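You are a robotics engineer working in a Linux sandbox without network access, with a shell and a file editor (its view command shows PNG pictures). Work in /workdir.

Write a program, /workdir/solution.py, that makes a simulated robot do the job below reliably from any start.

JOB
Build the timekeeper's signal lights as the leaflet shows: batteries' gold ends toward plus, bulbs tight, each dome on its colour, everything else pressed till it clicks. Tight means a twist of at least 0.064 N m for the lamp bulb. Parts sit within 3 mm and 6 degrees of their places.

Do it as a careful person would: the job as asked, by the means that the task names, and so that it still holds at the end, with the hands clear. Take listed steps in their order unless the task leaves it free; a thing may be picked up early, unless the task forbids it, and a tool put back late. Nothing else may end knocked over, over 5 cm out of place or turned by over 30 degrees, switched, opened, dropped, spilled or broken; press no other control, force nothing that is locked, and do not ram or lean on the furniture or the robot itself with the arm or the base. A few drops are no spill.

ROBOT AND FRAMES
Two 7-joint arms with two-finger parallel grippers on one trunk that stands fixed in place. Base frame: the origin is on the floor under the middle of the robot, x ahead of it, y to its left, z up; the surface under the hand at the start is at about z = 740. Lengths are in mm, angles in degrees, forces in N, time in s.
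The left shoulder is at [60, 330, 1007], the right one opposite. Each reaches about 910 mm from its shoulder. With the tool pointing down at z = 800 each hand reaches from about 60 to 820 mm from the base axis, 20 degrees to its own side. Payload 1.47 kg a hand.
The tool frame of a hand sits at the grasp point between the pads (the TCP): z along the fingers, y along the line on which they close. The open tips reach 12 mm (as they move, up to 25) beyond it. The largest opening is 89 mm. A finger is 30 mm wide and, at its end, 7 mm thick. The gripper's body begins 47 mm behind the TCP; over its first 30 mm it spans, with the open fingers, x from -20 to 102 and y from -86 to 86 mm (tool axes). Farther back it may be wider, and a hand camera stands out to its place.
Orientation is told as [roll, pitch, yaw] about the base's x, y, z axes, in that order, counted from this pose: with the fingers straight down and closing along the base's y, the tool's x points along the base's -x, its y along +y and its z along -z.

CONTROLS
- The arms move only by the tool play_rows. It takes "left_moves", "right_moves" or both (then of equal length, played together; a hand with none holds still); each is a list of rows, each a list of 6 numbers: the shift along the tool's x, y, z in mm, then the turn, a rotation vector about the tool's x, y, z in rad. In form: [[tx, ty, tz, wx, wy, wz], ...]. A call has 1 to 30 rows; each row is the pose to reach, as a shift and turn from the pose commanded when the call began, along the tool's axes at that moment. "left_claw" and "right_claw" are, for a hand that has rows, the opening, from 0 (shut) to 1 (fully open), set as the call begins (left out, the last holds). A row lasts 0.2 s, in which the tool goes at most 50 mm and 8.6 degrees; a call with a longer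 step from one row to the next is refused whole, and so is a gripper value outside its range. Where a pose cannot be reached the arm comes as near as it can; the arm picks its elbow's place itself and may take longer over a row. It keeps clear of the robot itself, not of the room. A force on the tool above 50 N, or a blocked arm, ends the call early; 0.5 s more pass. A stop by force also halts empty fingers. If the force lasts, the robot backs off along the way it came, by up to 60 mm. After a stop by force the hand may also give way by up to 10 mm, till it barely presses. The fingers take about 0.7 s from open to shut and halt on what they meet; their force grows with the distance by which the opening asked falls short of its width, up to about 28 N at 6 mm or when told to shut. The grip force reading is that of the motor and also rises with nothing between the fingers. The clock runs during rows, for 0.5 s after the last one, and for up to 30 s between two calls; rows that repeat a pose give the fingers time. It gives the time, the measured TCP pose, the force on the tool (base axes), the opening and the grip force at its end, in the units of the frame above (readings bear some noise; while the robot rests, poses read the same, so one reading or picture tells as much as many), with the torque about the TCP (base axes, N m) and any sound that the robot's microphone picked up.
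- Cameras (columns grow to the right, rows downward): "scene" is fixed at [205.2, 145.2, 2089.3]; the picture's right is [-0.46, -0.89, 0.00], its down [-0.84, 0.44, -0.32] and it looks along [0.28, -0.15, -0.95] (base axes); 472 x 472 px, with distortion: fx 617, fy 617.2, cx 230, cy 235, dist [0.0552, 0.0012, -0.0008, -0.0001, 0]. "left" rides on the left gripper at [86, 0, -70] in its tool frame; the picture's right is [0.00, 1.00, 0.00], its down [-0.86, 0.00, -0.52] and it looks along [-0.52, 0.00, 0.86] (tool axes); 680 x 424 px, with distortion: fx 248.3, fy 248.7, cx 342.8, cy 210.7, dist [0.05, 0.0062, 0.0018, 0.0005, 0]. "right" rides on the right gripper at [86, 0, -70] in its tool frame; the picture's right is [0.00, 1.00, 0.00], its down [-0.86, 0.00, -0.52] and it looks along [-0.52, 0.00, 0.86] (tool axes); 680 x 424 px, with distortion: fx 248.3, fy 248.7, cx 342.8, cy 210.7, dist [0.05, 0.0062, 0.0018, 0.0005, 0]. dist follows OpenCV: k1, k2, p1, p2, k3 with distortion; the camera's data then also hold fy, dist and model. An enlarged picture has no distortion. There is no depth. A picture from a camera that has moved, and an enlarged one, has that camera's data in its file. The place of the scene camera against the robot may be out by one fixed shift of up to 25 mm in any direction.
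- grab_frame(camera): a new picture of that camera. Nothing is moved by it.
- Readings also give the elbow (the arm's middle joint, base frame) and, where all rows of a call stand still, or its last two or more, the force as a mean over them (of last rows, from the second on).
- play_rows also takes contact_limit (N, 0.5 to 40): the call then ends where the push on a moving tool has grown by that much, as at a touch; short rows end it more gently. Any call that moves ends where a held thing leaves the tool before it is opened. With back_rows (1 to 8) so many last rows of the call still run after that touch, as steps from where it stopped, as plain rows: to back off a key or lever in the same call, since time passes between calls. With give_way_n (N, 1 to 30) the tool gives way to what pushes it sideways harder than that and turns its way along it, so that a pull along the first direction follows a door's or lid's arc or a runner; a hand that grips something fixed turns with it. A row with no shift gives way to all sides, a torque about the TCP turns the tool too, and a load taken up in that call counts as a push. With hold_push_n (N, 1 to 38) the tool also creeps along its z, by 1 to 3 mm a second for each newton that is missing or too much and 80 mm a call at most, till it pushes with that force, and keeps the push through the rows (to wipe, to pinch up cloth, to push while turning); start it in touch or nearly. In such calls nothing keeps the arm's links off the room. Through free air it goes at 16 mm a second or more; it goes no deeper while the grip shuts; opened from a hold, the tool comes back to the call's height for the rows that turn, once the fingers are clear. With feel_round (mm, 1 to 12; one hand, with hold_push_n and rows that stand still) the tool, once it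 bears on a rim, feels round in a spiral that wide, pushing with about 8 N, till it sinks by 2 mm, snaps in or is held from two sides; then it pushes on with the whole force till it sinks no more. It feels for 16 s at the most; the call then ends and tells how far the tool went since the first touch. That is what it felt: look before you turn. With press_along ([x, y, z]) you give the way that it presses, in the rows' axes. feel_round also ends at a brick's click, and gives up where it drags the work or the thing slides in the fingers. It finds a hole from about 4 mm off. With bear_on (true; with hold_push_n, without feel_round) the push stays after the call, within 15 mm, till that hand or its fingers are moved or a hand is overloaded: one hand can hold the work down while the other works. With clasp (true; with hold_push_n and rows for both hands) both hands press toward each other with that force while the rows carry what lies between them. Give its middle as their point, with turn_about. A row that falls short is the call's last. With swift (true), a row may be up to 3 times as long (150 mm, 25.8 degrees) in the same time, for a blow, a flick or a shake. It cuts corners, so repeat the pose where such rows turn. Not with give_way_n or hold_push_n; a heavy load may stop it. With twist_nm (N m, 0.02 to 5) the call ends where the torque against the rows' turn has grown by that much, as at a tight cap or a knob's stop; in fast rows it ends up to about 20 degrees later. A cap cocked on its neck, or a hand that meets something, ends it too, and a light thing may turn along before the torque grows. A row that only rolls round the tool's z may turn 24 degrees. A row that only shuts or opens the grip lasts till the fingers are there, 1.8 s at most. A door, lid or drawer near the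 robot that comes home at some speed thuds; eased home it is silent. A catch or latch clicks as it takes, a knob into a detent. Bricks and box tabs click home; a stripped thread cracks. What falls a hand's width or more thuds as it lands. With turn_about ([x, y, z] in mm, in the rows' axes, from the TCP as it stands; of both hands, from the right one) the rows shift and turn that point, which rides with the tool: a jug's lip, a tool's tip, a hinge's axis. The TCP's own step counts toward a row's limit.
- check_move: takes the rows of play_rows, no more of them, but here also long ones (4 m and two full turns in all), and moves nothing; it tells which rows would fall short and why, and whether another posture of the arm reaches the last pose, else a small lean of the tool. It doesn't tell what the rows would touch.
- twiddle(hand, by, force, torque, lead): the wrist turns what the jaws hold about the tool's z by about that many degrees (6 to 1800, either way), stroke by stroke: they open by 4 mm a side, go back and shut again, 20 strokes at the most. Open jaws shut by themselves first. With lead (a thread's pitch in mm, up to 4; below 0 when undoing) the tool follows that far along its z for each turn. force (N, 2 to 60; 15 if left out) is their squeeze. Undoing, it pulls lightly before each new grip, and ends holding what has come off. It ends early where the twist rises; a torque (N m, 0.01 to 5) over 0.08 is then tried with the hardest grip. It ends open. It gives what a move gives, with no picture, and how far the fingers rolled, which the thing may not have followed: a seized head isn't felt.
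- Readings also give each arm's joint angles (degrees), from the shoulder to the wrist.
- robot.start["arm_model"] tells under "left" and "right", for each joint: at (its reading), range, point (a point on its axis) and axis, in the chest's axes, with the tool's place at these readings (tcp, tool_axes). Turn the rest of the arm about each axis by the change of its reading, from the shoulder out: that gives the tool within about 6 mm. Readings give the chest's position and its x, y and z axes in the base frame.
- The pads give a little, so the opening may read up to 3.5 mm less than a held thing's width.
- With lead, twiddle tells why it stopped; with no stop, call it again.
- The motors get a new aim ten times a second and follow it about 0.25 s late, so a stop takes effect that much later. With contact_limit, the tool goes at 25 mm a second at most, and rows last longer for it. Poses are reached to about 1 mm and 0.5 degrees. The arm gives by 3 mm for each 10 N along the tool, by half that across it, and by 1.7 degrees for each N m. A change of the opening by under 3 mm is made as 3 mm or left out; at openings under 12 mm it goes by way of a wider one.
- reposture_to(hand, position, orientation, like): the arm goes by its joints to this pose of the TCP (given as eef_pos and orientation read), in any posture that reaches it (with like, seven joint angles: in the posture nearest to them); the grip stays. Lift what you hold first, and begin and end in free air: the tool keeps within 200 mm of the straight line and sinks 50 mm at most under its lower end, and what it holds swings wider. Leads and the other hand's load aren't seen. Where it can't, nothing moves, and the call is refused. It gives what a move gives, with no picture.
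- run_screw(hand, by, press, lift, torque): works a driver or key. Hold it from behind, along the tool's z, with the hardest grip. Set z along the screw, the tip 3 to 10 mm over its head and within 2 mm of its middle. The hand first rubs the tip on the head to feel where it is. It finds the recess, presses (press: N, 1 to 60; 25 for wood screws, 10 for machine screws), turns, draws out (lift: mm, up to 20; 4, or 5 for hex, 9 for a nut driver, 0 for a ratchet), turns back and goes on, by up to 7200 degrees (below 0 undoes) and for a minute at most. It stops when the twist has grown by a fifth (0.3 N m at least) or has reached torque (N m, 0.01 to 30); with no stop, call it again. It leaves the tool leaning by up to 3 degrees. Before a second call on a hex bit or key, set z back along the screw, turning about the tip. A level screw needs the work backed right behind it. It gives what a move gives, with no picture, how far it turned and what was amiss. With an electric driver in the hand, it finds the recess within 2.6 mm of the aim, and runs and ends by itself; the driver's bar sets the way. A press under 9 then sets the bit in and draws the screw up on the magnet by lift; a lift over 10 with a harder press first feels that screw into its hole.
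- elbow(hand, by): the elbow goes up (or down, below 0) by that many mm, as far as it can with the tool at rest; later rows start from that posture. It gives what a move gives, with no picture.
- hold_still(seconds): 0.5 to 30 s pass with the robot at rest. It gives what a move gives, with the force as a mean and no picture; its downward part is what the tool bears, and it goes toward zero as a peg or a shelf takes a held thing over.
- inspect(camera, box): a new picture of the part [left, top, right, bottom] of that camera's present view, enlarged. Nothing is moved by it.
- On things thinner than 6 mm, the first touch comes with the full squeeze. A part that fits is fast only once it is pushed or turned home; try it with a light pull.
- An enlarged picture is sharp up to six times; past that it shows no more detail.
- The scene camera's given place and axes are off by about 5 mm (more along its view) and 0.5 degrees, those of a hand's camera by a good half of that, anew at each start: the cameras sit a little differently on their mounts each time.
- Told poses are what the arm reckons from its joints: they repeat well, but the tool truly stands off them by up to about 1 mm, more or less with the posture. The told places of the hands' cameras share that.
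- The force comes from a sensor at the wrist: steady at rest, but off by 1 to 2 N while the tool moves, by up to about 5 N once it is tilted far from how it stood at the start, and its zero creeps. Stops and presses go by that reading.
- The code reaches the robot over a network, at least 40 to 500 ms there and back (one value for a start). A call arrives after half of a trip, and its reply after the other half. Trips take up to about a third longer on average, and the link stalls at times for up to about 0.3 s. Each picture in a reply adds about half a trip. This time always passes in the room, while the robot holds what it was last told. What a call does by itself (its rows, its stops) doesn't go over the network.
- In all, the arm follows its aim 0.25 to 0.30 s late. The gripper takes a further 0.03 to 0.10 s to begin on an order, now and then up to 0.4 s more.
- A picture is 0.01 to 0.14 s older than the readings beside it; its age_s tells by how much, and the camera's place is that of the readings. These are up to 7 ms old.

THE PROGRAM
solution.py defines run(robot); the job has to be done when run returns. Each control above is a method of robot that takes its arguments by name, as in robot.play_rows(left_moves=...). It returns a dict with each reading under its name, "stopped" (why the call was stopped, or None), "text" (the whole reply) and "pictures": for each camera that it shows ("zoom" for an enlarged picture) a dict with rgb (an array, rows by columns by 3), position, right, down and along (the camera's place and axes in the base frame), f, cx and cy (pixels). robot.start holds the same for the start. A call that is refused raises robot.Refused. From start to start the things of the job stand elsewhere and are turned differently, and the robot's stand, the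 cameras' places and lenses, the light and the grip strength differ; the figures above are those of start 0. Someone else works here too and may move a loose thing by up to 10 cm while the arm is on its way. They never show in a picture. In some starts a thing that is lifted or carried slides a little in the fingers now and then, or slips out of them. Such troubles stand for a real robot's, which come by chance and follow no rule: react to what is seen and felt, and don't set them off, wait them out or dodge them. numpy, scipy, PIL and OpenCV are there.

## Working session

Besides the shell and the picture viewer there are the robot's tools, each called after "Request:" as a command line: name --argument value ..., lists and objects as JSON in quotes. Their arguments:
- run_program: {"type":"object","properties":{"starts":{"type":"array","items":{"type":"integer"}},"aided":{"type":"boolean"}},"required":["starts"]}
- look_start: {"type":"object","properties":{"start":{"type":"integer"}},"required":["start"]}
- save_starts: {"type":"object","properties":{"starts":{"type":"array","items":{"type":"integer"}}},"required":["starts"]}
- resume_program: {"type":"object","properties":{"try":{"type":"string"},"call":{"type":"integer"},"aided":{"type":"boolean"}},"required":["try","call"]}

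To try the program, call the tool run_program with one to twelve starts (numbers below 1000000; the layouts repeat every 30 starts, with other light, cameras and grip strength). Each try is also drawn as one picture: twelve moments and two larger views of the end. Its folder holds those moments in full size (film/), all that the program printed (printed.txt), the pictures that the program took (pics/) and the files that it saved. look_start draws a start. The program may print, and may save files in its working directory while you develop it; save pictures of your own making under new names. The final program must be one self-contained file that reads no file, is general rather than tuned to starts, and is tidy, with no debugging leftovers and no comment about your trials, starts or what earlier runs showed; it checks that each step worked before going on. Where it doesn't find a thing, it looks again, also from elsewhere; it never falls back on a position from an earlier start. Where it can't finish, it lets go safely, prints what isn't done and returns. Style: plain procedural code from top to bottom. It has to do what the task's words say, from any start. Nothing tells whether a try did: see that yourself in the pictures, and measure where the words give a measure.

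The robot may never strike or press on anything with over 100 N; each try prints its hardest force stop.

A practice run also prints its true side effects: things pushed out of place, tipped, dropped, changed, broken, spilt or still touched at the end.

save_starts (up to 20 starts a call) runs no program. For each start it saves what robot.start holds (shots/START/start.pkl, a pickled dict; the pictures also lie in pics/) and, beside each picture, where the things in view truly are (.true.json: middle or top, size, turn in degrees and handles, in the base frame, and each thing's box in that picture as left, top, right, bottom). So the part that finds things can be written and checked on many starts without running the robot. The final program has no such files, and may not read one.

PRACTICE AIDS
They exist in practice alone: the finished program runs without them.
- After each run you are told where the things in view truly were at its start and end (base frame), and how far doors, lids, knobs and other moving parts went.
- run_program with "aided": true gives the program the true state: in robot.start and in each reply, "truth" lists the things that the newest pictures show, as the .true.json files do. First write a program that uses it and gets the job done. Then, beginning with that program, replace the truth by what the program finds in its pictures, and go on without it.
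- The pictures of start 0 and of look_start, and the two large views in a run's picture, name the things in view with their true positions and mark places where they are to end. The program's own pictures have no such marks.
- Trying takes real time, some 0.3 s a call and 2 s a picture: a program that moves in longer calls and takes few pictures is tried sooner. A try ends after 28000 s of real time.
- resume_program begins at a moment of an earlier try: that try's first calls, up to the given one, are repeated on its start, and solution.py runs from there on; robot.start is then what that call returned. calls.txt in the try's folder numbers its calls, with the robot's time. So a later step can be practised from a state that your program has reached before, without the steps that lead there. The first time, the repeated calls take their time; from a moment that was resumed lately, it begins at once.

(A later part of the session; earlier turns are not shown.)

```bash
cd /workdir; sed -n 530,660p runs/032_start1056/log.txt | cut -c1-260; python3 dev/vv.py 032 3 1056:313 1056:322 1056:326 1056:338 1056:341 1056:337
```

```text
STEP 9 bulb grey call 305 real 719
  #306 686s go_to_view/travel repo l [629.9 137.2 899.6] F[-0.1  0.5  0.1] op 42.0   J-1,31,25,88,-14,64,-102
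  #307 688s go_to_view/travel repo l [ 524.6 -166.9  900.2] F[-0.1  0.8 -0.2] op 42.0   J36,35,8,83,11,48,-53
  #308 690s go_to_view/travel repo l [ 534.9 -177.8  858.1] F[-0.2  0.9 -0.2] op 42.0   J37,41,8,80,11,45,-53
    fit fit_loose bulb d[-0.9 -1.7 -0. ] rot 0.2 edge 0.93 seen 1.00 est-true [-0.3 -1.4 -0.4] tilt 76
    fit fit_loose bulb d[-0.  0. -0.] rot 0.1 edge 0.94 seen 1.00 est-true [-0.3 -1.4 -0.4] tilt 76
  PLAN bulb [ 533.7 -238.4  751.6] cost 55 left to_seat True lean 16/60 [628.   54.3 809. ]
  #310 694s close_in/set_opening play l [ 535.  -177.8  858.2] F[-0.1  1.   0.1] op 48.0   J37,41,8,80,11,45,-53
  #311 696s close_in/travel repo l [ 509.9 -231.9  859.9] F[ 1.6 -0.4 -0.9] op 48.0   J58,55,-4,53,-12,66,-105
  #312 697s close_in/travel repo l [ 518.7 -242.2  822.7] F[ 1.8 -0.2 -0.3] op 48.0   J57,62,-4,46,-12,65,-105
    fit fit_loose bulb d[0.1 0.  0.4] rot 0.5 edge 0.62 seen 1.00 est-true [-0.1 -1.4 -0.1] tilt 76
    fit close_in bulb d[2.4 0.5 0.1] rot 0.6 edge 0.81 seen 1.00 est-true [ 2.3 -0.8 -0. ] tilt 76
  #314 699s bring/take play l [ 521.1 -241.4  812.9] F[ 1.4 -0.6 -0.2] op 42.0   J57,63,-4,46,-12,65,-104
  #315 702s bring/take play l [ 521.2 -241.8  772.5] F[ 1.3 -0.3  0. ] op 42.0 {'contact_limit': 6}  J57,67,-4,46,-13,61,-102
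  #316 704s bring/take play l [ 521.1 -241.7  772.4] F[ 1.5 -0.5  0. ] op 27.9   J57,67,-4,46,-13,61,-102
  #317 706s bring/take play l [ 521.5 -241.7  822.3] F[ 1.7 -0.4 -0.3] op 27.9   J57,63,-3,45,-13,66,-104
  #318 708s travel_above/travel repo l [ 504.6 -220.4  900.5] F[ 1.5 -0.7 -0.2] op 27.9   J57,49,-3,56,-13,68,-104
  #318+ reposture_to REFUSED it found no way there; nothing moved {'hand': 'left', 'position': [612.6613504581228, 58.75107617834844, 906.1719056543549], 'orientation': [-0.2727528097945644, 59.83804385102704, 163.40303642608694], 'like': [41.19211170032337, 2
  #319 710s travel_above/travel repo l [ 575.9 -174.9  870.2] F[ 1.9  0.5 -0.6] op 27.9   J49,37,-5,94,5,15,-56
  #320 712s travel_above/travel repo l [612.1  58.6 905.9] F[ 3.9 -0.2 -0.9] op 27.9   J40,24,-6,132,23,-38,-7
    case ok=True d[ 0.1 -0.4] dyaw 0.16 [-0.6 -1.3]
    fit fit_in_hand bulb d[ 0.9 -0.1  1. ] rot 0.2 edge 0.45 seen 1.00 est-true [ 0.7 -0.2 -1. ] tilt 0
    fit fit_in_hand bulb d[1.2 0.4 1.3] rot 0.2 edge 0.47 seen 1.00 est-true [ 1.9 -1.1 -4.7] tilt 0
    fit fit_in_hand bulb d[1.  0.4 1.2] rot 0.2 edge 0.46 seen 1.00 est-true [ 2.6 -1.3 -8.8] tilt 0
    fit fit_in_hand bulb d[0.7 0.7 0.8] rot 0.1 edge 0.41 seen 1.00 est-true [  3.1  -1.7 -13.7] tilt 0
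    fit fit_in_hand bulb d[1.  0.6 0.9] rot 0.2 edge 0.50 seen 1.00 est-true [-0.3 -0.6  3.1] tilt 0
    fit fit_in_hand bulb d[0.5 0.1 0.9] rot 0.5 edge 0.61 seen 1.00 est-true [ 0.5 -0.3 -1.2] tilt 0
    fit fit_in_hand bulb d[ 1.5 -0.2  1.3] rot 1.8 edge 0.35 seen 1.00 est-true [ 1.4 -0.3 -0.6] tilt 0
    fit fit_in_hand bulb d[-1.7  0.6 -0.1] rot 1.1 edge 0.61 seen 1.00 est-true [-1.6 -0.3 -2.7] tilt 0
    fit fit_in_hand bulb d[ 0.2 -0.8  0.1] rot 0.1 edge 0.34 seen 1.00 est-true [-0.1  0.8 -1.1] tilt 0
    fit fit_in_hand bulb d[0.8 1.1 1.5] rot 1.5 edge 0.74 seen 1.00 est-true [ 2.  -1.8 -7.1] tilt 0
    fit fit_in_hand bulb d[ 1.2 -0.8  1.1] rot 1.4 edge 0.26 seen 1.00 est-true [ 2.5 -0.  -6.6] tilt 0
  #323 715s travel_above/travel repo l [606.6  61.5 908.2] F[ 4.7 -0.4 -0.9] op 27.9   J38,31,-4,134,20,-55,-2
  #324 717s set_in_seat/line_up play l [606.2  61.7 863.1] F[ 4.7 -0.4 -0.7] op 27.9   J37,39,-4,131,18,-60,0
    case ok=True d[0.2 0.2] dyaw 0.14 [-0.4 -1.2]
    fit fit_in_hand bulb d[-0.4  0.4 -0. ] rot 0.2 edge 0.64 seen 1.00 est-true [ 3.1 -2.1 -6.5] tilt 10
    fit fit_in_hand bulb d[1.  0.5 0.2] rot 0.4 edge 0.64 seen 1.00 est-true [ 4.6 -2.7 -9.1] tilt 10
    fit fit_in_hand bulb d[0.2 0.8 0.1] rot 0.1 edge 0.27 seen 1.00 est-true [  5.2  -3.2 -13.7] tilt 10
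    fit fit_in_hand bulb d[-0.4  0.3 -0.5] rot 0.2 edge 0.31 seen 1.00 est-true [  5.7  -2.9 -18.9] tilt 10
    fit fit_in_hand bulb d[-1.3  0.1 -1. ] rot 0.3 edge 0.64 seen 1.00 est-true [ 1.1 -1.3 -3.1] tilt 10
    fit fit_in_hand bulb d[-1.3  0.4 -1.8] rot 0.3 edge 0.62 seen 1.00 est-true [ 1.2 -1.7 -6.7] tilt 10
    fit fit_in_hand bulb d[ 1.1  0.1 -0.1] rot 0.8 edge 0.53 seen 1.00 est-true [ 3.6 -2.  -5. ] tilt 10
    fit fit_in_hand bulb d[-2.3  0.5 -1.9] rot 4.5 edge 0.70 seen 1.00 est-true [ 0.8 -1.6 -7.7] tilt 10
    fit fit_in_hand bulb d[ 0.8 -0.   0.6] rot 2.0 edge 0.43 seen 1.00 est-true [ 4.2 -2.  -5.6] tilt 10
    fit fit_in_hand bulb d[ 0.4  0.7 -2.5] rot 5.8 edge 0.63 seen 1.00 est-true [  2.5  -2.3 -10.7] tilt 10
    fit fit_in_hand bulb d[0.  0.  0.3] rot 0.1 edge 0.44 seen 1.00 est-true [  5.   -2.3 -12. ] tilt 10
  #327 719s set_in_seat/line_up play l [606.2  61.7 863. ] F[ 4.6 -0.5 -0.6] op 27.9   J37,39,-4,131,18,-60,0
  #328 725s bring/set_in_seat play l [606.7  62.5 828.9] F[ 4.7  0.1 -0.2] op 27.9 {'contact_limit': 5} ['stopped in row 25 (left hand): the force on the tool changed by as much as was asked; the commanded pose now l'] J37,46,-4,128,18,-64,1
    height over -2.6
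  #329 727s set_in_seat/ease_off play l [606.7  63.7 826.7] F[4.7 2.  1.4] op 27.9 {'hold_push_n': 1.5}  J37,46,-4,128,18,-64,1
    height over -4.7
  #330 729s set_in_seat/let_go play l [606.5  62.5 826.7] F[ 4.8 -0.1 -0.9] op 42.5   J37,46,-4,128,18,-64,1
  #331 731s set_in_seat/let_go play l [607.   62.6 871.4] F[ 4.4 -0.6 -0.7] op 42.5   J37,38,-4,131,19,-60,0
  #332 733s screw_tight/set_opening play l [607.1  62.6 871.4] F[ 4.5 -0.5 -0.7] op 60.5   J37,38,-4,131,19,-60,0
  #333 734s screw_tight/travel repo l [607.2  62.5 950.2] F[ 4.6 -0.5 -0.6] op 60.5   J39,24,-5,135,22,-50,-6
  #334 736s screw_tight/travel repo l [663.2 -16.7 904.6] F[ 2.1  0.3 -0.6] op 60.5   J31,28,-1,104,10,11,2
  #335 738s screw_tight/travel repo l [628.8  54.6 949.2] F[0.2 0.4 0.1] op 60.5   J26,33,-1,73,0,72,10
  #336 740s screw_tight/travel repo l [628.7  54.4 882.7] F[ 0.3  0.3 -0.2] op 60.5   J26,36,0,80,0,63,10
    case ok=True d[-0.8  0.1] dyaw -0.32 [-1.3 -1. ]
    fit shows_in_seat bulb d[-0.2  0.   0.2] rot 0.5 edge 0.19 seen 1.00 est-true [ 9.2 -4.8 -2.8] tilt 33
  #339 742s go_to_view/travel repo l [577.   83.2 914.8] F[ 1.3  0.4 -0.2] op 60.5   J22,11,2,118,2,31,-6
    case ok=True d[0.2 0.3] dyaw -0.10 [-1.1 -0.7]
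    fit shows_in_seat bulb d[2.5 4.  0.2] rot 0.4 edge 0.32 seen 1.00 est-true [12.  -0.6 -2.8] tilt 33
!!! Setback: the bulb did not show in its seat
  #342 744s <module>/recover play l [577.1  82.9 924.5] F[ 1.6  0.1 -0.2] op 60.5   J22,10,2,118,2,32,-6
  #343 747s park/travel repo l [ 229.3  619.8 1029.9] F[0.4 0.2 0.1] op 60.5   J-60,-28,0,133,0,74,0
  #344 750s survey/travel repo r [ 356.8 -229.3 1069.3] F[ 0.2  0.1 -0.3] op 42.5   J18,-45,3,142,-3,68,21
  #346 752s survey/travel repo r [ 527.  -230.4 1068.7] F[0.  0.  0.1] op 42.5   J15,-12,-1,118,-4,58,15
  #348 754s survey/travel repo r [ 696.9 -230.1 1069.3] F[0.2 0.3 0.3] op 42.5   J12,21,-3,77,-1,65,10
  #350 757s park/travel repo r [ 230.7 -620.3 1030.5] F[0. 0. 0.] op 42.5   J-60,-27,0,132,0,75,0
  #351 760s survey/travel repo l [ 356.6  229.5 1069.3] F[ 1.9 -0.1  0. ] op 60.5   J18,-45,3,142,-3,68,22
  #353 763s survey/travel repo l [ 525.5  229.6 1069.7] F[ 1.6 -0.3 -0.3] op 60.5   J15,-12,-1,118,-4,58,15
  #354 764s survey/travel play l [ 525.5  229.7 1069.5] F[ 1.5 -0.5 -0.1] op 60.5   J15,-12,-1,118,-4,58,15
  #356 767s survey/travel repo l [ 696.9  229.5 1069.6] F[ 1.5 -0.2 -0.5] op 60.5   J12,20,-3,78,-1,65,10
    case ok=True d[1.4 0.9] dyaw 0.02 [0.3 0.1]
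  CHART [('dom', [736.0, 251.0], 0.9), ('dom', [413.0, 125.0], 0.98), ('dom', [743.0, 117.0], 0.62), ('bul', [604.0, 55.0], 0.32)]
  #358 776s park/travel repo l [ 229.   619.6 1030. ] F[ 0.3  0.3 -0.1] op 60.5   J-60,-28,0,133,0,75,0
  #359 777s park/travel play l [ 229.8  619.  1030.3] F[0.3 0.5 0. ] op 60.5   J-60,-28,0,133,0,75,0
  #360 779s survey/travel repo r [ 403.  -338.9 1069.6] F[-0.2 -0.2 -0.2] op 42.5   J-1,-40,0,139,0,64,-2
  #361 781s survey/travel play r [ 401.3 -340.4 1069.1] F[ 0.3  0.  -0.3] op 42.5   J-1,-40,0,139,0,64,-2
  #363 784s survey/travel repo r [ 571.2 -340.5 1068.9] F[0.1 0.  0.1] op 42.5   J-1,-6,0,112,0,58,-1
  #365 786s survey/travel repo r [ 741.2 -340.9 1068.5] F[-0.1  0.2  0. ] op 42.5   J-1,30,0,64,0,69,-1
  #366 788s survey/travel play r [ 741.4 -339.9 1068.9] F[ 0.2 -0.1  0. ] op 42.5   J-1,30,0,64,0,69,-1
  #368 791s park/travel repo r [ 229.1 -619.5 1030.1] F[0.  0.2 0.3] op 42.5   J-60,-28,0,133,0,74,0
  #369 792s park/travel play r [ 230.1 -620.  1030. ] F[-0.1  0.   0.1] op 42.5   J-60,-27,0,132,0,75,0
  #370 795s survey/travel repo l [ 401.3  340.5 1069.4] F[ 1.5  0.  -0.4] op 60.5   J-1,-40,0,139,0,64,-2
  #372 797s survey/travel repo l [ 571.6  340.1 1069.1] F[ 1.6 -0.2 -0.3] op 60.5   J-1,-6,0,111,0,58,-1
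  #374 799s survey/travel repo l [ 741.6  340.4 1068.2] F[ 1.5  0.  -0.6] op 60.5   J-1,30,0,63,0,70,-1
    case ok=True d[0.1 0.1] dyaw 0.06 [0.3 0.2]
  CHART [('dom', [736.0, 252.0], 0.98), ('dom', [413.0, 125.0], 0.98), ('dom', [743.0, 116.0], 0.73), ('bul', [604.0, 55.0], 0.32)]
  #376 811s park/travel repo l [ 228.9  620.4 1030.3] F[0.2 0.2 0. ] op 60.5   J-60,-28,0,132,0,75,0
  #377 812s park/travel play l [ 230.1  620.5 1029.9] F[ 0.2  0.5 -0.1] op 60.5   J-60,-27,0,132,0,75,0
  #378 815s survey/travel repo r [ 301.2 -119.7 1069.1] F[ 0.3 -0.3  0. ] op 42.5   J41,-41,5,138,-7,71,47
  #380 818s survey/travel repo r [ 471.7 -119.8 1068.8] F[0.1 0.  0.1] op 42.5   J28,-14,1,119,-8,61,33
  #382 820s survey/travel repo r [ 641.9 -119.8 1068.8] F[-0.2 -0.1 -0.3] op 42.5   J23,15,-2,84,-5,64,23
  #384 823s park/travel repo r [ 230.9 -620.5 1029.6] F[ 0.2  0.  -0.1] op 42.5   J-60,-27,0,132,0,74,0
  #385 825s park/travel play r [ 229.6 -619.9 1029.8] F[ 0.3  0.1 -0.2] op 42.5   J-60,-28,0,133,0,74,0
  #386 828s survey/travel repo l [ 301.2  120.4 1068.7] F[ 1.3 -0.1 -0.5] op 60.5   J41,-41,5,138,-8,71,47
  #388 831s survey/travel repo l [ 470.4  120.  1068.7] F[ 1.4 -0.4 -0.5] op 60.5   J29,-14,1,119,-8,61,33
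  #389 833s survey/travel play l [ 471.7  119.4 1068.5] F[ 1.5 -0.1 -0.2] op 60.5   J28,-14,1,119,-8,61,33
  #391 836s survey/travel repo l [ 642.1  119.6 1067.9] F[ 1.4 -0.5 -0.2] op 60.5   J23,15,-2,85,-5,64,23
  #392 838s survey/travel play l [ 641.9  119.5 1069.1] F[ 1.3 -0.4 -0.3] op 60.5   J23,15,-2,84,-5,64,23
    case ok=True d[-0.1  0. ] dyaw 0.05 [0.2 0.2]
  CHART [('dom', [413.0, 125.0], 0.98), ('dom', [736.0, 252.0], 0.98), ('dom', [743.0, 116.0], 0.73), ('bul', [627.0, 87.0], 0.39)]
  #394 856s park/travel repo l [ 229.4  620.5 1030. ] F[ 0.2  0.1 -0.1] op 60.5   J-60,-28,0,133,0,74,0
  #395 858s survey/travel repo r [ 336.4 -460.2 1069.2] F[ 0.2 -0.2  0.3] op 42.5   J-25,-46,-3,142,4,70,-29
  #397 860s survey/travel repo r [ 507.  -459.9 1068.3] F[0.3 0.3 0.1] op 42.5   J-16,-14,-1,120,5,59,-20
  #399 862s survey/travel repo r [ 676.8 -460.  1068.7] F[-0.1  0.3 -0.2] op 42.5   J-13,18,0,81,3,64,-14
  #401 865s park/travel repo r [ 228.8 -619.8 1030. ] F[ 0.3  0.  -0.1] op 42.5   J-60,-28,0,133,0,74,0
  #402 866s park/travel play r [ 229.6 -620.  1029.6] F[ 0.5 -0.2  0. ] op 42.5   J-60,-28,0,133,0,74,0
  #403 868s survey/travel repo l [ 336.3  459.6 1068.9] F[ 1.3  0.1 -0.6] op 60.5   J-25,-46,-3,142,5,70,-29
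  #405 870s survey/travel repo l [ 507.4  459.5 1068.9] F[ 1.2 -0.3 -0.4] op 60.5   J-17,-14,-1,120,5,59,-20
  #407 872s survey/travel repo l [ 676.4  460.1 1068.8] F[ 1.4 -0.4 -0.5] op 60.5   J-14,17,1,82,3,64,-14
    case ok=True d[0. 0.] dyaw -0.02 [0.3 0.2]
  CHART [('dom', [413.0, 125.0], 0.98), ('dom', [736.0, 252.0], 0.98), ('dom', [743.0, 116.0], 0.73), ('bul', [627.0, 87.0], 0.39)]
  #409 895s go_to_view/travel repo l [598.1 137.6 895.4] F[ 0.5  0.3 -0.3] op 60.5   J10,15,6,114,18,37,-57
    fit fit_loose bulb d[0.5 2.3 0. ] rot 0.7 edge 0.09 seen 0.79 est-true [  9.6  30.2 -24.4] tilt 33
    fit fit_loose bulb d[-0.2  1.8  0. ] rot 0.6 edge 0.07 seen 0.80 est-true [  9.   29.8 -24.4] tilt 33
  #411 898s go_to_view/travel repo l [620.4  75.6 964.5] F[ 0.2 -0.1 -0.3] op 60.5   J26,29,0,78,-4,72,-92
    fit fit_loose bulb d[0.7 0.6 0. ] rot 2.4 edge 0.33 seen 0.74 est-true [  9.8  28.5 -24.4] tilt 33
    fit fit_loose bulb d[0.2 0.5 0.2] rot 2.5 edge 0.32 seen 0.76 est-true [  9.4  28.5 -24.2] tilt 33
!!! Setback: the bulb is not where it was
  #413 901s <module>/recover play l [620.4  75.9 975.2] F[ 0.1 -0.1 -0.3] op 60.5   J26,28,0,76,-4,74,-92
  #414 903s park/travel repo l [ 518.4  478.8 1038.1] F[0.1 0.2 0.3] op 60.5   J-11,0,-5,104,-2,74,-46
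  #415 906s park/travel repo l [ 230.9  620.1 1030.2] F[ 0.1 -0.1  0. ] op 60.5   J-60,-27,0,132,0,75,0
  #416 908s survey/travel repo r [ 356.3 -229.4 1069. ] F[0.2 0.1 0.1] op 42.5   J18,-45,3,142,-4,68,22
  #418 910s survey/travel repo r [ 527.1 -230.5 1068.7] F[0.2 0.  0. ] op 42.5   J15,-12,-1,118,-4,59,15
  #420 912s survey/travel repo r [ 696.8 -230.4 1068.8] F[ 0.3 -0.1  0.3] op 42.5   J12,20,-3,78,-1,65,9
  #422 916s park/travel repo r [ 231.  -619.9 1030.1] F[ 0.   0.1 -0.2] op 42.5   J-60,-27,0,132,0,75,0
  #423 918s park/travel play r [ 229.7 -619.9 1030.1] F[ 0.1 -0.1 -0.1] op 42.5   J-60,-27,0,132,0,75,0
  #424 920s survey/travel repo l [ 357.2  229.6 1068.7] F[ 1.2 -0.4 -0.6] op 60.5   J18,-45,3,142,-4,68,22
```

View /tmp/m.png

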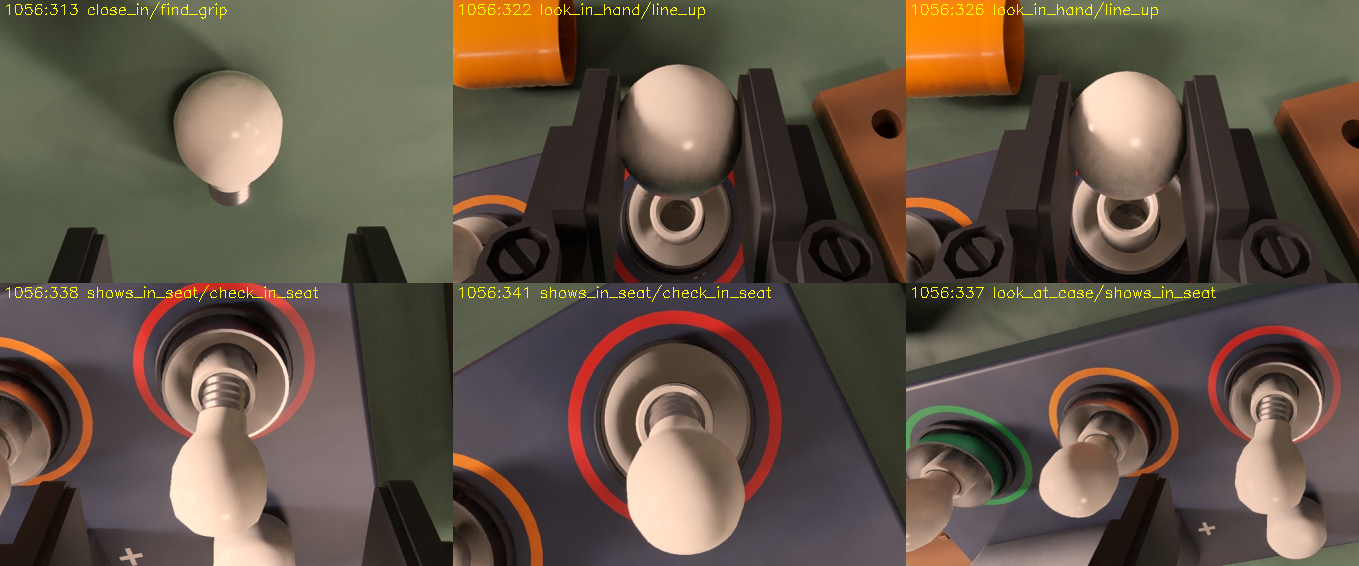

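```bash
cd /workdir; sed -n 1006,1184p runs/032_start1056/log.txt | grep -v -E "survey/travel|park/travel|fit_in_hand" | cut -c1-240
```

```text
!!! Setback: the bulb is not where it was
  #815 1771s <module>/recover play l [611.7 110.1 975. ] F[-0.2 -0.1  0. ] op 60.1   J20,28,0,75,1,80,21
    case ok=True d[ 0.3 -0.7] dyaw 0.15 [0.5 0. ]
  CHART [('dom', [413.0, 125.0], 0.98), ('dom', [736.0, 252.0], 0.98), ('dom', [742.0, 116.0], 0.73), ('bul', [601.0, 113.0], 0.56)]
  #862 1856s go_to_view/travel repo l [572.4  62.  909.6] F[ 1.3 -0.9 -0.3] op 60.1   J39,24,-6,95,-18,62,102
    fit fit_loose bulb d[-1.  -1.3 -0. ] rot 0.0 edge 0.65 seen 1.00 est-true [-3.5  9.5  7.8] tilt 110
    fit fit_loose bulb d[-0.8 -1.2 -0.6] rot 0.8 edge 0.65 seen 1.00 est-true [-3.4  9.6  7.2] tilt 110
    fit fit_loose bulb d[-0. -0. -0.] rot 0.0 edge 0.65 seen 1.00 est-true [-3.5  9.5  7.8] tilt 110
    fit fit_loose bulb d[ 0.  -0.1 -0.5] rot 0.8 edge 0.65 seen 1.00 est-true [-3.5  9.4  7.3] tilt 110
  PLAN bulb [600.5 111.5 803.8] cost inf left to_seat True lean 25/165 [608.6  70.6 809. ]
  #864 1864s stroke/set_opening play l [572.4  62.  909.6] F[ 1.3 -0.9 -0.3] op 0.0   J39,24,-6,95,-18,62,102
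  #865 1867s stroke/travel repo l [602.4 111.1 892.2] F[ 0.2  0.1 -0.1] op 0.0   J20,26,1,94,0,59,-37
  #866 1869s drag_clear/stroke play l [602.5 111.5 866.9] F[ 0.   0.1 -0.1] op 0.0   J20,27,2,96,0,56,-37
  #867 1872s drag_clear/stroke play l [602.7 111.1 846.3] F[ 0.3  0.1 -0.2] op 0.0 {'contact_limit': 3}  J20,29,2,97,-1,53,-37
  #868 1877s drag_clear/stroke play l [587.5 138.  832.6] F[-0.2  0.   3.3] op 0.0 {'hold_push_n': 4}  J18,26,1,105,0,48,-39
  #869 1880s drag_clear/stroke play l [586.6 139.2 874.5] F[ 0.1  0.1 -0.4] op 0.0   J18,22,2,102,0,54,-39
  #870 1881s stroke/set_opening play l [586.6 139.2 874.3] F[ 0.   0.1 -0.5] op 60.1   J18,22,2,102,0,54,-39
  #871 1883s go_to_view/travel repo l [586.8 139.6 900.3] F[ 0.   0.1 -0.4] op 60.1   J17,20,2,101,0,58,-39
  #872 1884s go_to_view/travel repo l [557.2 186.4 909.4] F[ 0.3  0.4 -0.6] op 60.1   J7,5,4,125,22,38,-64
    fit fit_loose bulb d[-1.1  0.1 -0. ] rot 0.0 edge 0.02 seen 1.00 est-true [-31.7 -16.2  -5.2] tilt 0
    fit fit_loose bulb d[-0.3 -1.  -0.1] rot 0.7 edge 0.01 seen 1.00 est-true [-30.9 -17.3  -5.3] tilt 0
  #874 1887s go_to_view/travel repo l [594.2 123.9 979.3] F[ 0.1 -0.1 -0.2] op 60.1   J22,23,0,83,-3,77,-36
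    fit fit_loose bulb d[-3.9 -1.7  0. ] rot 0.0 edge 0.18 seen 1.00 est-true [-34.4 -18.   -5.2] tilt 0
    fit fit_loose bulb d[-1.5 -0.   0.4] rot 4.7 edge 0.10 seen 1.00 est-true [-32.1 -16.3  -4.8] tilt 0
!!! Setback: the bulb is not where it was
  #876 1889s <module>/recover play l [593.3 123.6 989.1] F[ 0.2  0.  -0.1] op 60.1   J22,22,0,82,-3,78,-36
    case ok=True d[-0.   0.1] dyaw 0.01 [0.5 0.1]
  CHART [('dom', [413.0, 125.0], 0.98), ('bul', [706.0, 15.0], 0.88), ('dom', [736.0, 252.0], 0.98), ('dom', [776.0, 109.0], 0.77)]
  #924 1971s go_to_view/travel repo l [648.2  15.  856.8] F[ 1.3 -0.3 -0.7] op 60.1   J34,34,-5,94,-11,36,39
    fit fit_loose bulb d[-1.6 -2.1 -0. ] rot 0.5 edge 0.92 seen 1.00 est-true [ 0.8 -0.9 -0.4] tilt 76
    fit fit_loose bulb d[ 0. -0. -0.] rot 0.0 edge 0.93 seen 1.00 est-true [ 0.8 -1.  -0.4] tilt 76
  PLAN bulb [704.8  13.  751.6] cost 124 left to_seat False lean 14/14 [390.  -20.  751.6]
  #926 1978s close_in/set_opening play l [648.2  14.9 857.1] F[ 1.7 -0.2 -0.5] op 48.0   J34,34,-5,94,-11,35,39
  #927 1980s close_in/travel repo l [698.8  17.3 860. ] F[ 0.6 -0.2 -0.5] op 48.0   J27,44,0,75,-2,47,13
  #928 1981s close_in/travel repo l [710.2  11.6 823.7] F[ 1.  -0.2 -0.5] op 48.0   J27,49,0,71,-2,45,13
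    fit fit_loose bulb d[-0.3 -0.   0.2] rot 0.6 edge 0.80 seen 1.00 est-true [ 0.5 -1.  -0.2] tilt 76
    fit close_in bulb d[-0.4 -0.   0. ] rot 0.4 edge 0.86 seen 1.00 est-true [ 0.1 -1.  -0.2] tilt 76
  #930 1983s bring/take play l [709.2  11.7 813.7] F[ 1.1 -0.2 -0.8] op 42.0   J27,50,0,72,-2,43,12
  #931 1986s bring/take play l [709.8  11.7 774.1] F[ 1.1 -0.2 -0.6] op 42.0 {'contact_limit': 6}  J27,54,0,72,-3,39,12
  #932 1988s bring/take play l [709.9  11.6 774.4] F[ 1.  -0.3 -0.2] op 27.9   J27,54,0,72,-3,39,12
  #933 1990s bring/take play l [709.4  11.7 825.1] F[ 1.3  0.1 -0.8] op 27.9   J27,49,0,71,-2,44,12
  #934 1991s lay_down/travel repo l [698.6  17.2 859.6] F[ 1.1 -0.5 -0.3] op 27.9   J27,44,0,75,-3,46,12
  #935 1993s lay_down/travel repo l [393.9 -24.2 860.1] F[ 0.6 -0.1 -0.7] op 27.5   J43,4,3,135,-2,25,3
  #936 1994s lay_down/travel repo l [394.1 -24.4 813.7] F[ 0.6  0.4 -0.9] op 27.5   J43,10,3,137,-3,17,4
  #938 1996s bring/lay_down play l [395.8 -24.5 783.7] F[ 0.6  0.3 -0.6] op 27.5   J43,15,2,137,-4,12,5
  #939 2000s bring/lay_down play l [395.9 -24.9 773.4] F[ 0.7  0.2 -0.7] op 27.5 {'contact_limit': 4} ['stopped in row 12 (left hand): the force on the tool changed by as much as was asked; the commanded pose now l'] J43,17,2,137,-4,11,5
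  #940 2001s lay_down/let_go play l [395.9 -25.  773.5] F[ 0.5  0.3 -0.4] op 42.5   J43,17,2,137,-4,11,5
  #941 2003s lay_down/let_go play l [395.1 -24.2 819.4] F[ 0.4  0.3 -0.8] op 42.5   J42,10,3,137,-3,18,4
  #942 2005s go_to_view/travel repo l [395.  -23.9 860.6] F[ 0.8  0.3 -0.7] op 42.5   J42,4,4,135,-1,25,3
  #943 2007s go_to_view/travel repo l [390.   38.2 857.6] F[-0.3  0.6 -0.5] op 42.5   J33,-1,3,142,30,31,-77
    fit fit_loose bulb d[ 2. -1. -0.] rot 1.1 edge 0.87 seen 1.00 est-true [ 0.  -1.  -0.4] tilt 76
    fit fit_loose bulb d[-0. -0. -0.] rot 0.1 edge 0.87 seen 1.00 est-true [ 0.  -1.1 -0.4] tilt 76
  PLAN bulb [392.  -21.1 751.6] cost 51 left to_seat True lean 16/60 [608.6  70.7 809. ]
  #945 2011s close_in/set_opening play l [389.9  38.2 857.6] F[-0.3  0.8 -0.8] op 48.4   J33,-1,3,142,30,31,-77
  #946 2013s close_in/travel repo l [403.3 -31.4 860.2] F[-0.8 -0.2  0. ] op 48.4   J46,24,0,100,0,70,2
  #947 2014s close_in/travel repo l [403.3 -32.1 821.7] F[-0.7  0.3 -0.9] op 48.4   J46,27,0,102,0,65,2
    fit fit_loose bulb d[-0.2  0.1  0.2] rot 0.9 edge 0.69 seen 1.00 est-true [-0.2 -1.  -0.2] tilt 76
    fit close_in bulb d[-0.4 -0.   0. ] rot 0.3 edge 0.72 seen 1.00 est-true [-0.6 -1.  -0.2] tilt 76
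  #949 2016s bring/take play l [402.1 -32.5 811.7] F[-0.9  0.1  0.1] op 42.5   J46,28,0,103,0,64,1
  #950 2019s bring/take play l [402.2 -31.9 771.8] F[-0.7  0.2  0.1] op 42.5 {'contact_limit': 6}  J45,32,0,104,0,59,1
  #951 2021s bring/take play l [402.2 -32.  772.1] F[-0.6  0.   0. ] op 27.3   J45,32,0,104,0,59,1
  #952 2023s bring/take play l [401.9 -31.9 821.8] F[-0.8  0.1  0.1] op 27.3   J45,27,0,102,0,65,1
  #953 2025s travel_above/travel repo l [402.  -32.2 950.3] F[-0.7 -0.2  0. ] op 27.3   J45,19,1,92,0,83,1
  #954 2027s travel_above/travel repo l [530.8 -42.  897.2] F[ 0.8  0.  -1. ] op 27.3   J38,16,0,116,6,24,-2
  #955 2029s travel_above/travel repo l [594.   77.3 949.9] F[ 3.3 -0.2 -1.2] op 27.3   J32,13,-3,140,10,-33,-4
  #956 2030s travel_above/travel repo l [594.1  76.8 905.8] F[ 3.4 -0.6 -1.2] op 27.3   J31,21,-2,139,7,-40,-1
    case ok=True d[-1.3 -1.5] dyaw 0.27 [-0.7 -1.4]
  #959 2033s set_in_seat/line_up play l [593.8  77.1 861.8] F[ 3.7 -0.3 -1.1] op 27.3   J30,29,-2,138,6,-47,0
    case ok=True d[0.2 0.3] dyaw 0.04 [-0.5 -1. ]
  #962 2035s set_in_seat/line_up play l [593.8  77.  861.9] F[ 3.3 -0.4 -1.2] op 27.3   J30,29,-2,138,6,-47,0
  #963 2040s bring/set_in_seat play l [592.8  76.6 835.7] F[ 3.  -2.7 -0.7] op 27.3 {'contact_limit': 5} ['stopped in row 18 (left hand): the force on the tool changed by as much as was asked; the commanded pose now l'] J30,34,-2,136,6,-50,
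    height over 5.7
    height over 5.7
  #964 2041s set_in_seat/let_go play l [593.4  77.4 835.8] F[ 3.8 -0.4 -1. ] op 42.5   J30,34,-2,136,7,-50,0
  #965 2043s set_in_seat/let_go play l [593.   77.3 881.4] F[ 3.6 -0.4 -1. ] op 42.5   J30,25,-2,139,8,-44,-1
  #966 2045s screw_tight/set_opening play l [593.1  77.2 881.4] F[ 3.6 -0.4 -1. ] op 60.5   J30,25,-2,139,8,-44,-1
  #967 2046s screw_tight/travel repo l [593.4  77.2 950. ] F[ 3.5 -0.7 -1.1] op 60.5   J32,13,-3,140,11,-33,-4
  #968 2049s screw_tight/travel repo l [608.1  69.6 949.6] F[-0.2 -0.2 -0.3] op 60.5   J26,27,0,82,0,69,85
  #969 2050s screw_tight/travel repo l [607.3  69.5 882.9] F[-0.3  0.  -0.6] op 60.5   J26,30,0,89,0,60,85
    case ok=True d[ 0.3 -0.4] dyaw -0.18 [-0.3 -1.4]
    fit shows_in_seat bulb d[-0.5 -0.9  2.9] rot 0.6 edge 0.97 seen 1.00 est-true [-0.5 -1.7 -0.1] tilt 0
  #972 2053s <module>/screw_tight play l [608.1  69.5 863. ] F[-0.3 -0.1  0. ] op 40.5   J26,32,0,90,0,57,85
  #973 2056s <module>/screw_tight play l [607.9  69.2 833. ] F[-0.2  0.2  0. ] op 40.5 {'contact_limit': 6}  J26,34,0,91,0,53,85
  #974 2105s <module>/screw_tight twid l [607.3  71.1 827.1] F[-0.2  0.2  0. ] op 41.1  ['fingers rolled: 707.0', 'strokes: 6', 'stopped: the twist at the wrist rose to the torque asked for'] J13,36,15,91,-10,54,-23
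  #975 2107s screw_tight/holds_twist play l [607.3  71.1 827.2] F[-0.2  0.2  0. ] op 27.3 {'T': [-0.06, -0.04, -0.02]}  J13,36,15,91,-10,54,-23
  #976 2108s screw_tight/holds_twist play l [607.4  71.1 827.2] F[0.  0.3 0.3] op 27.3 {'T': [-0.05, -0.03, -0.1]} ['stopped in row 3 (left hand): the torque grew by the amount asked; the commanded pose is now the measured one'] J12,36,15,9
  #977 2110s screw_tight/holds_twist play l [607.3  71.1 827.1] F[-0.1  0.2 -0.1] op 42.0 {'T': [-0.05, -0.04, -0.02]}  J12,36,15,91,-10,54,-24
  #978 2112s <module>/screw_tight play l [607.6  70.7 872.5] F[-0.2  0.2 -0.3] op 42.0   J12,32,16,89,-9,60,-25
STEP 10 dome green call 978 real 2075
```

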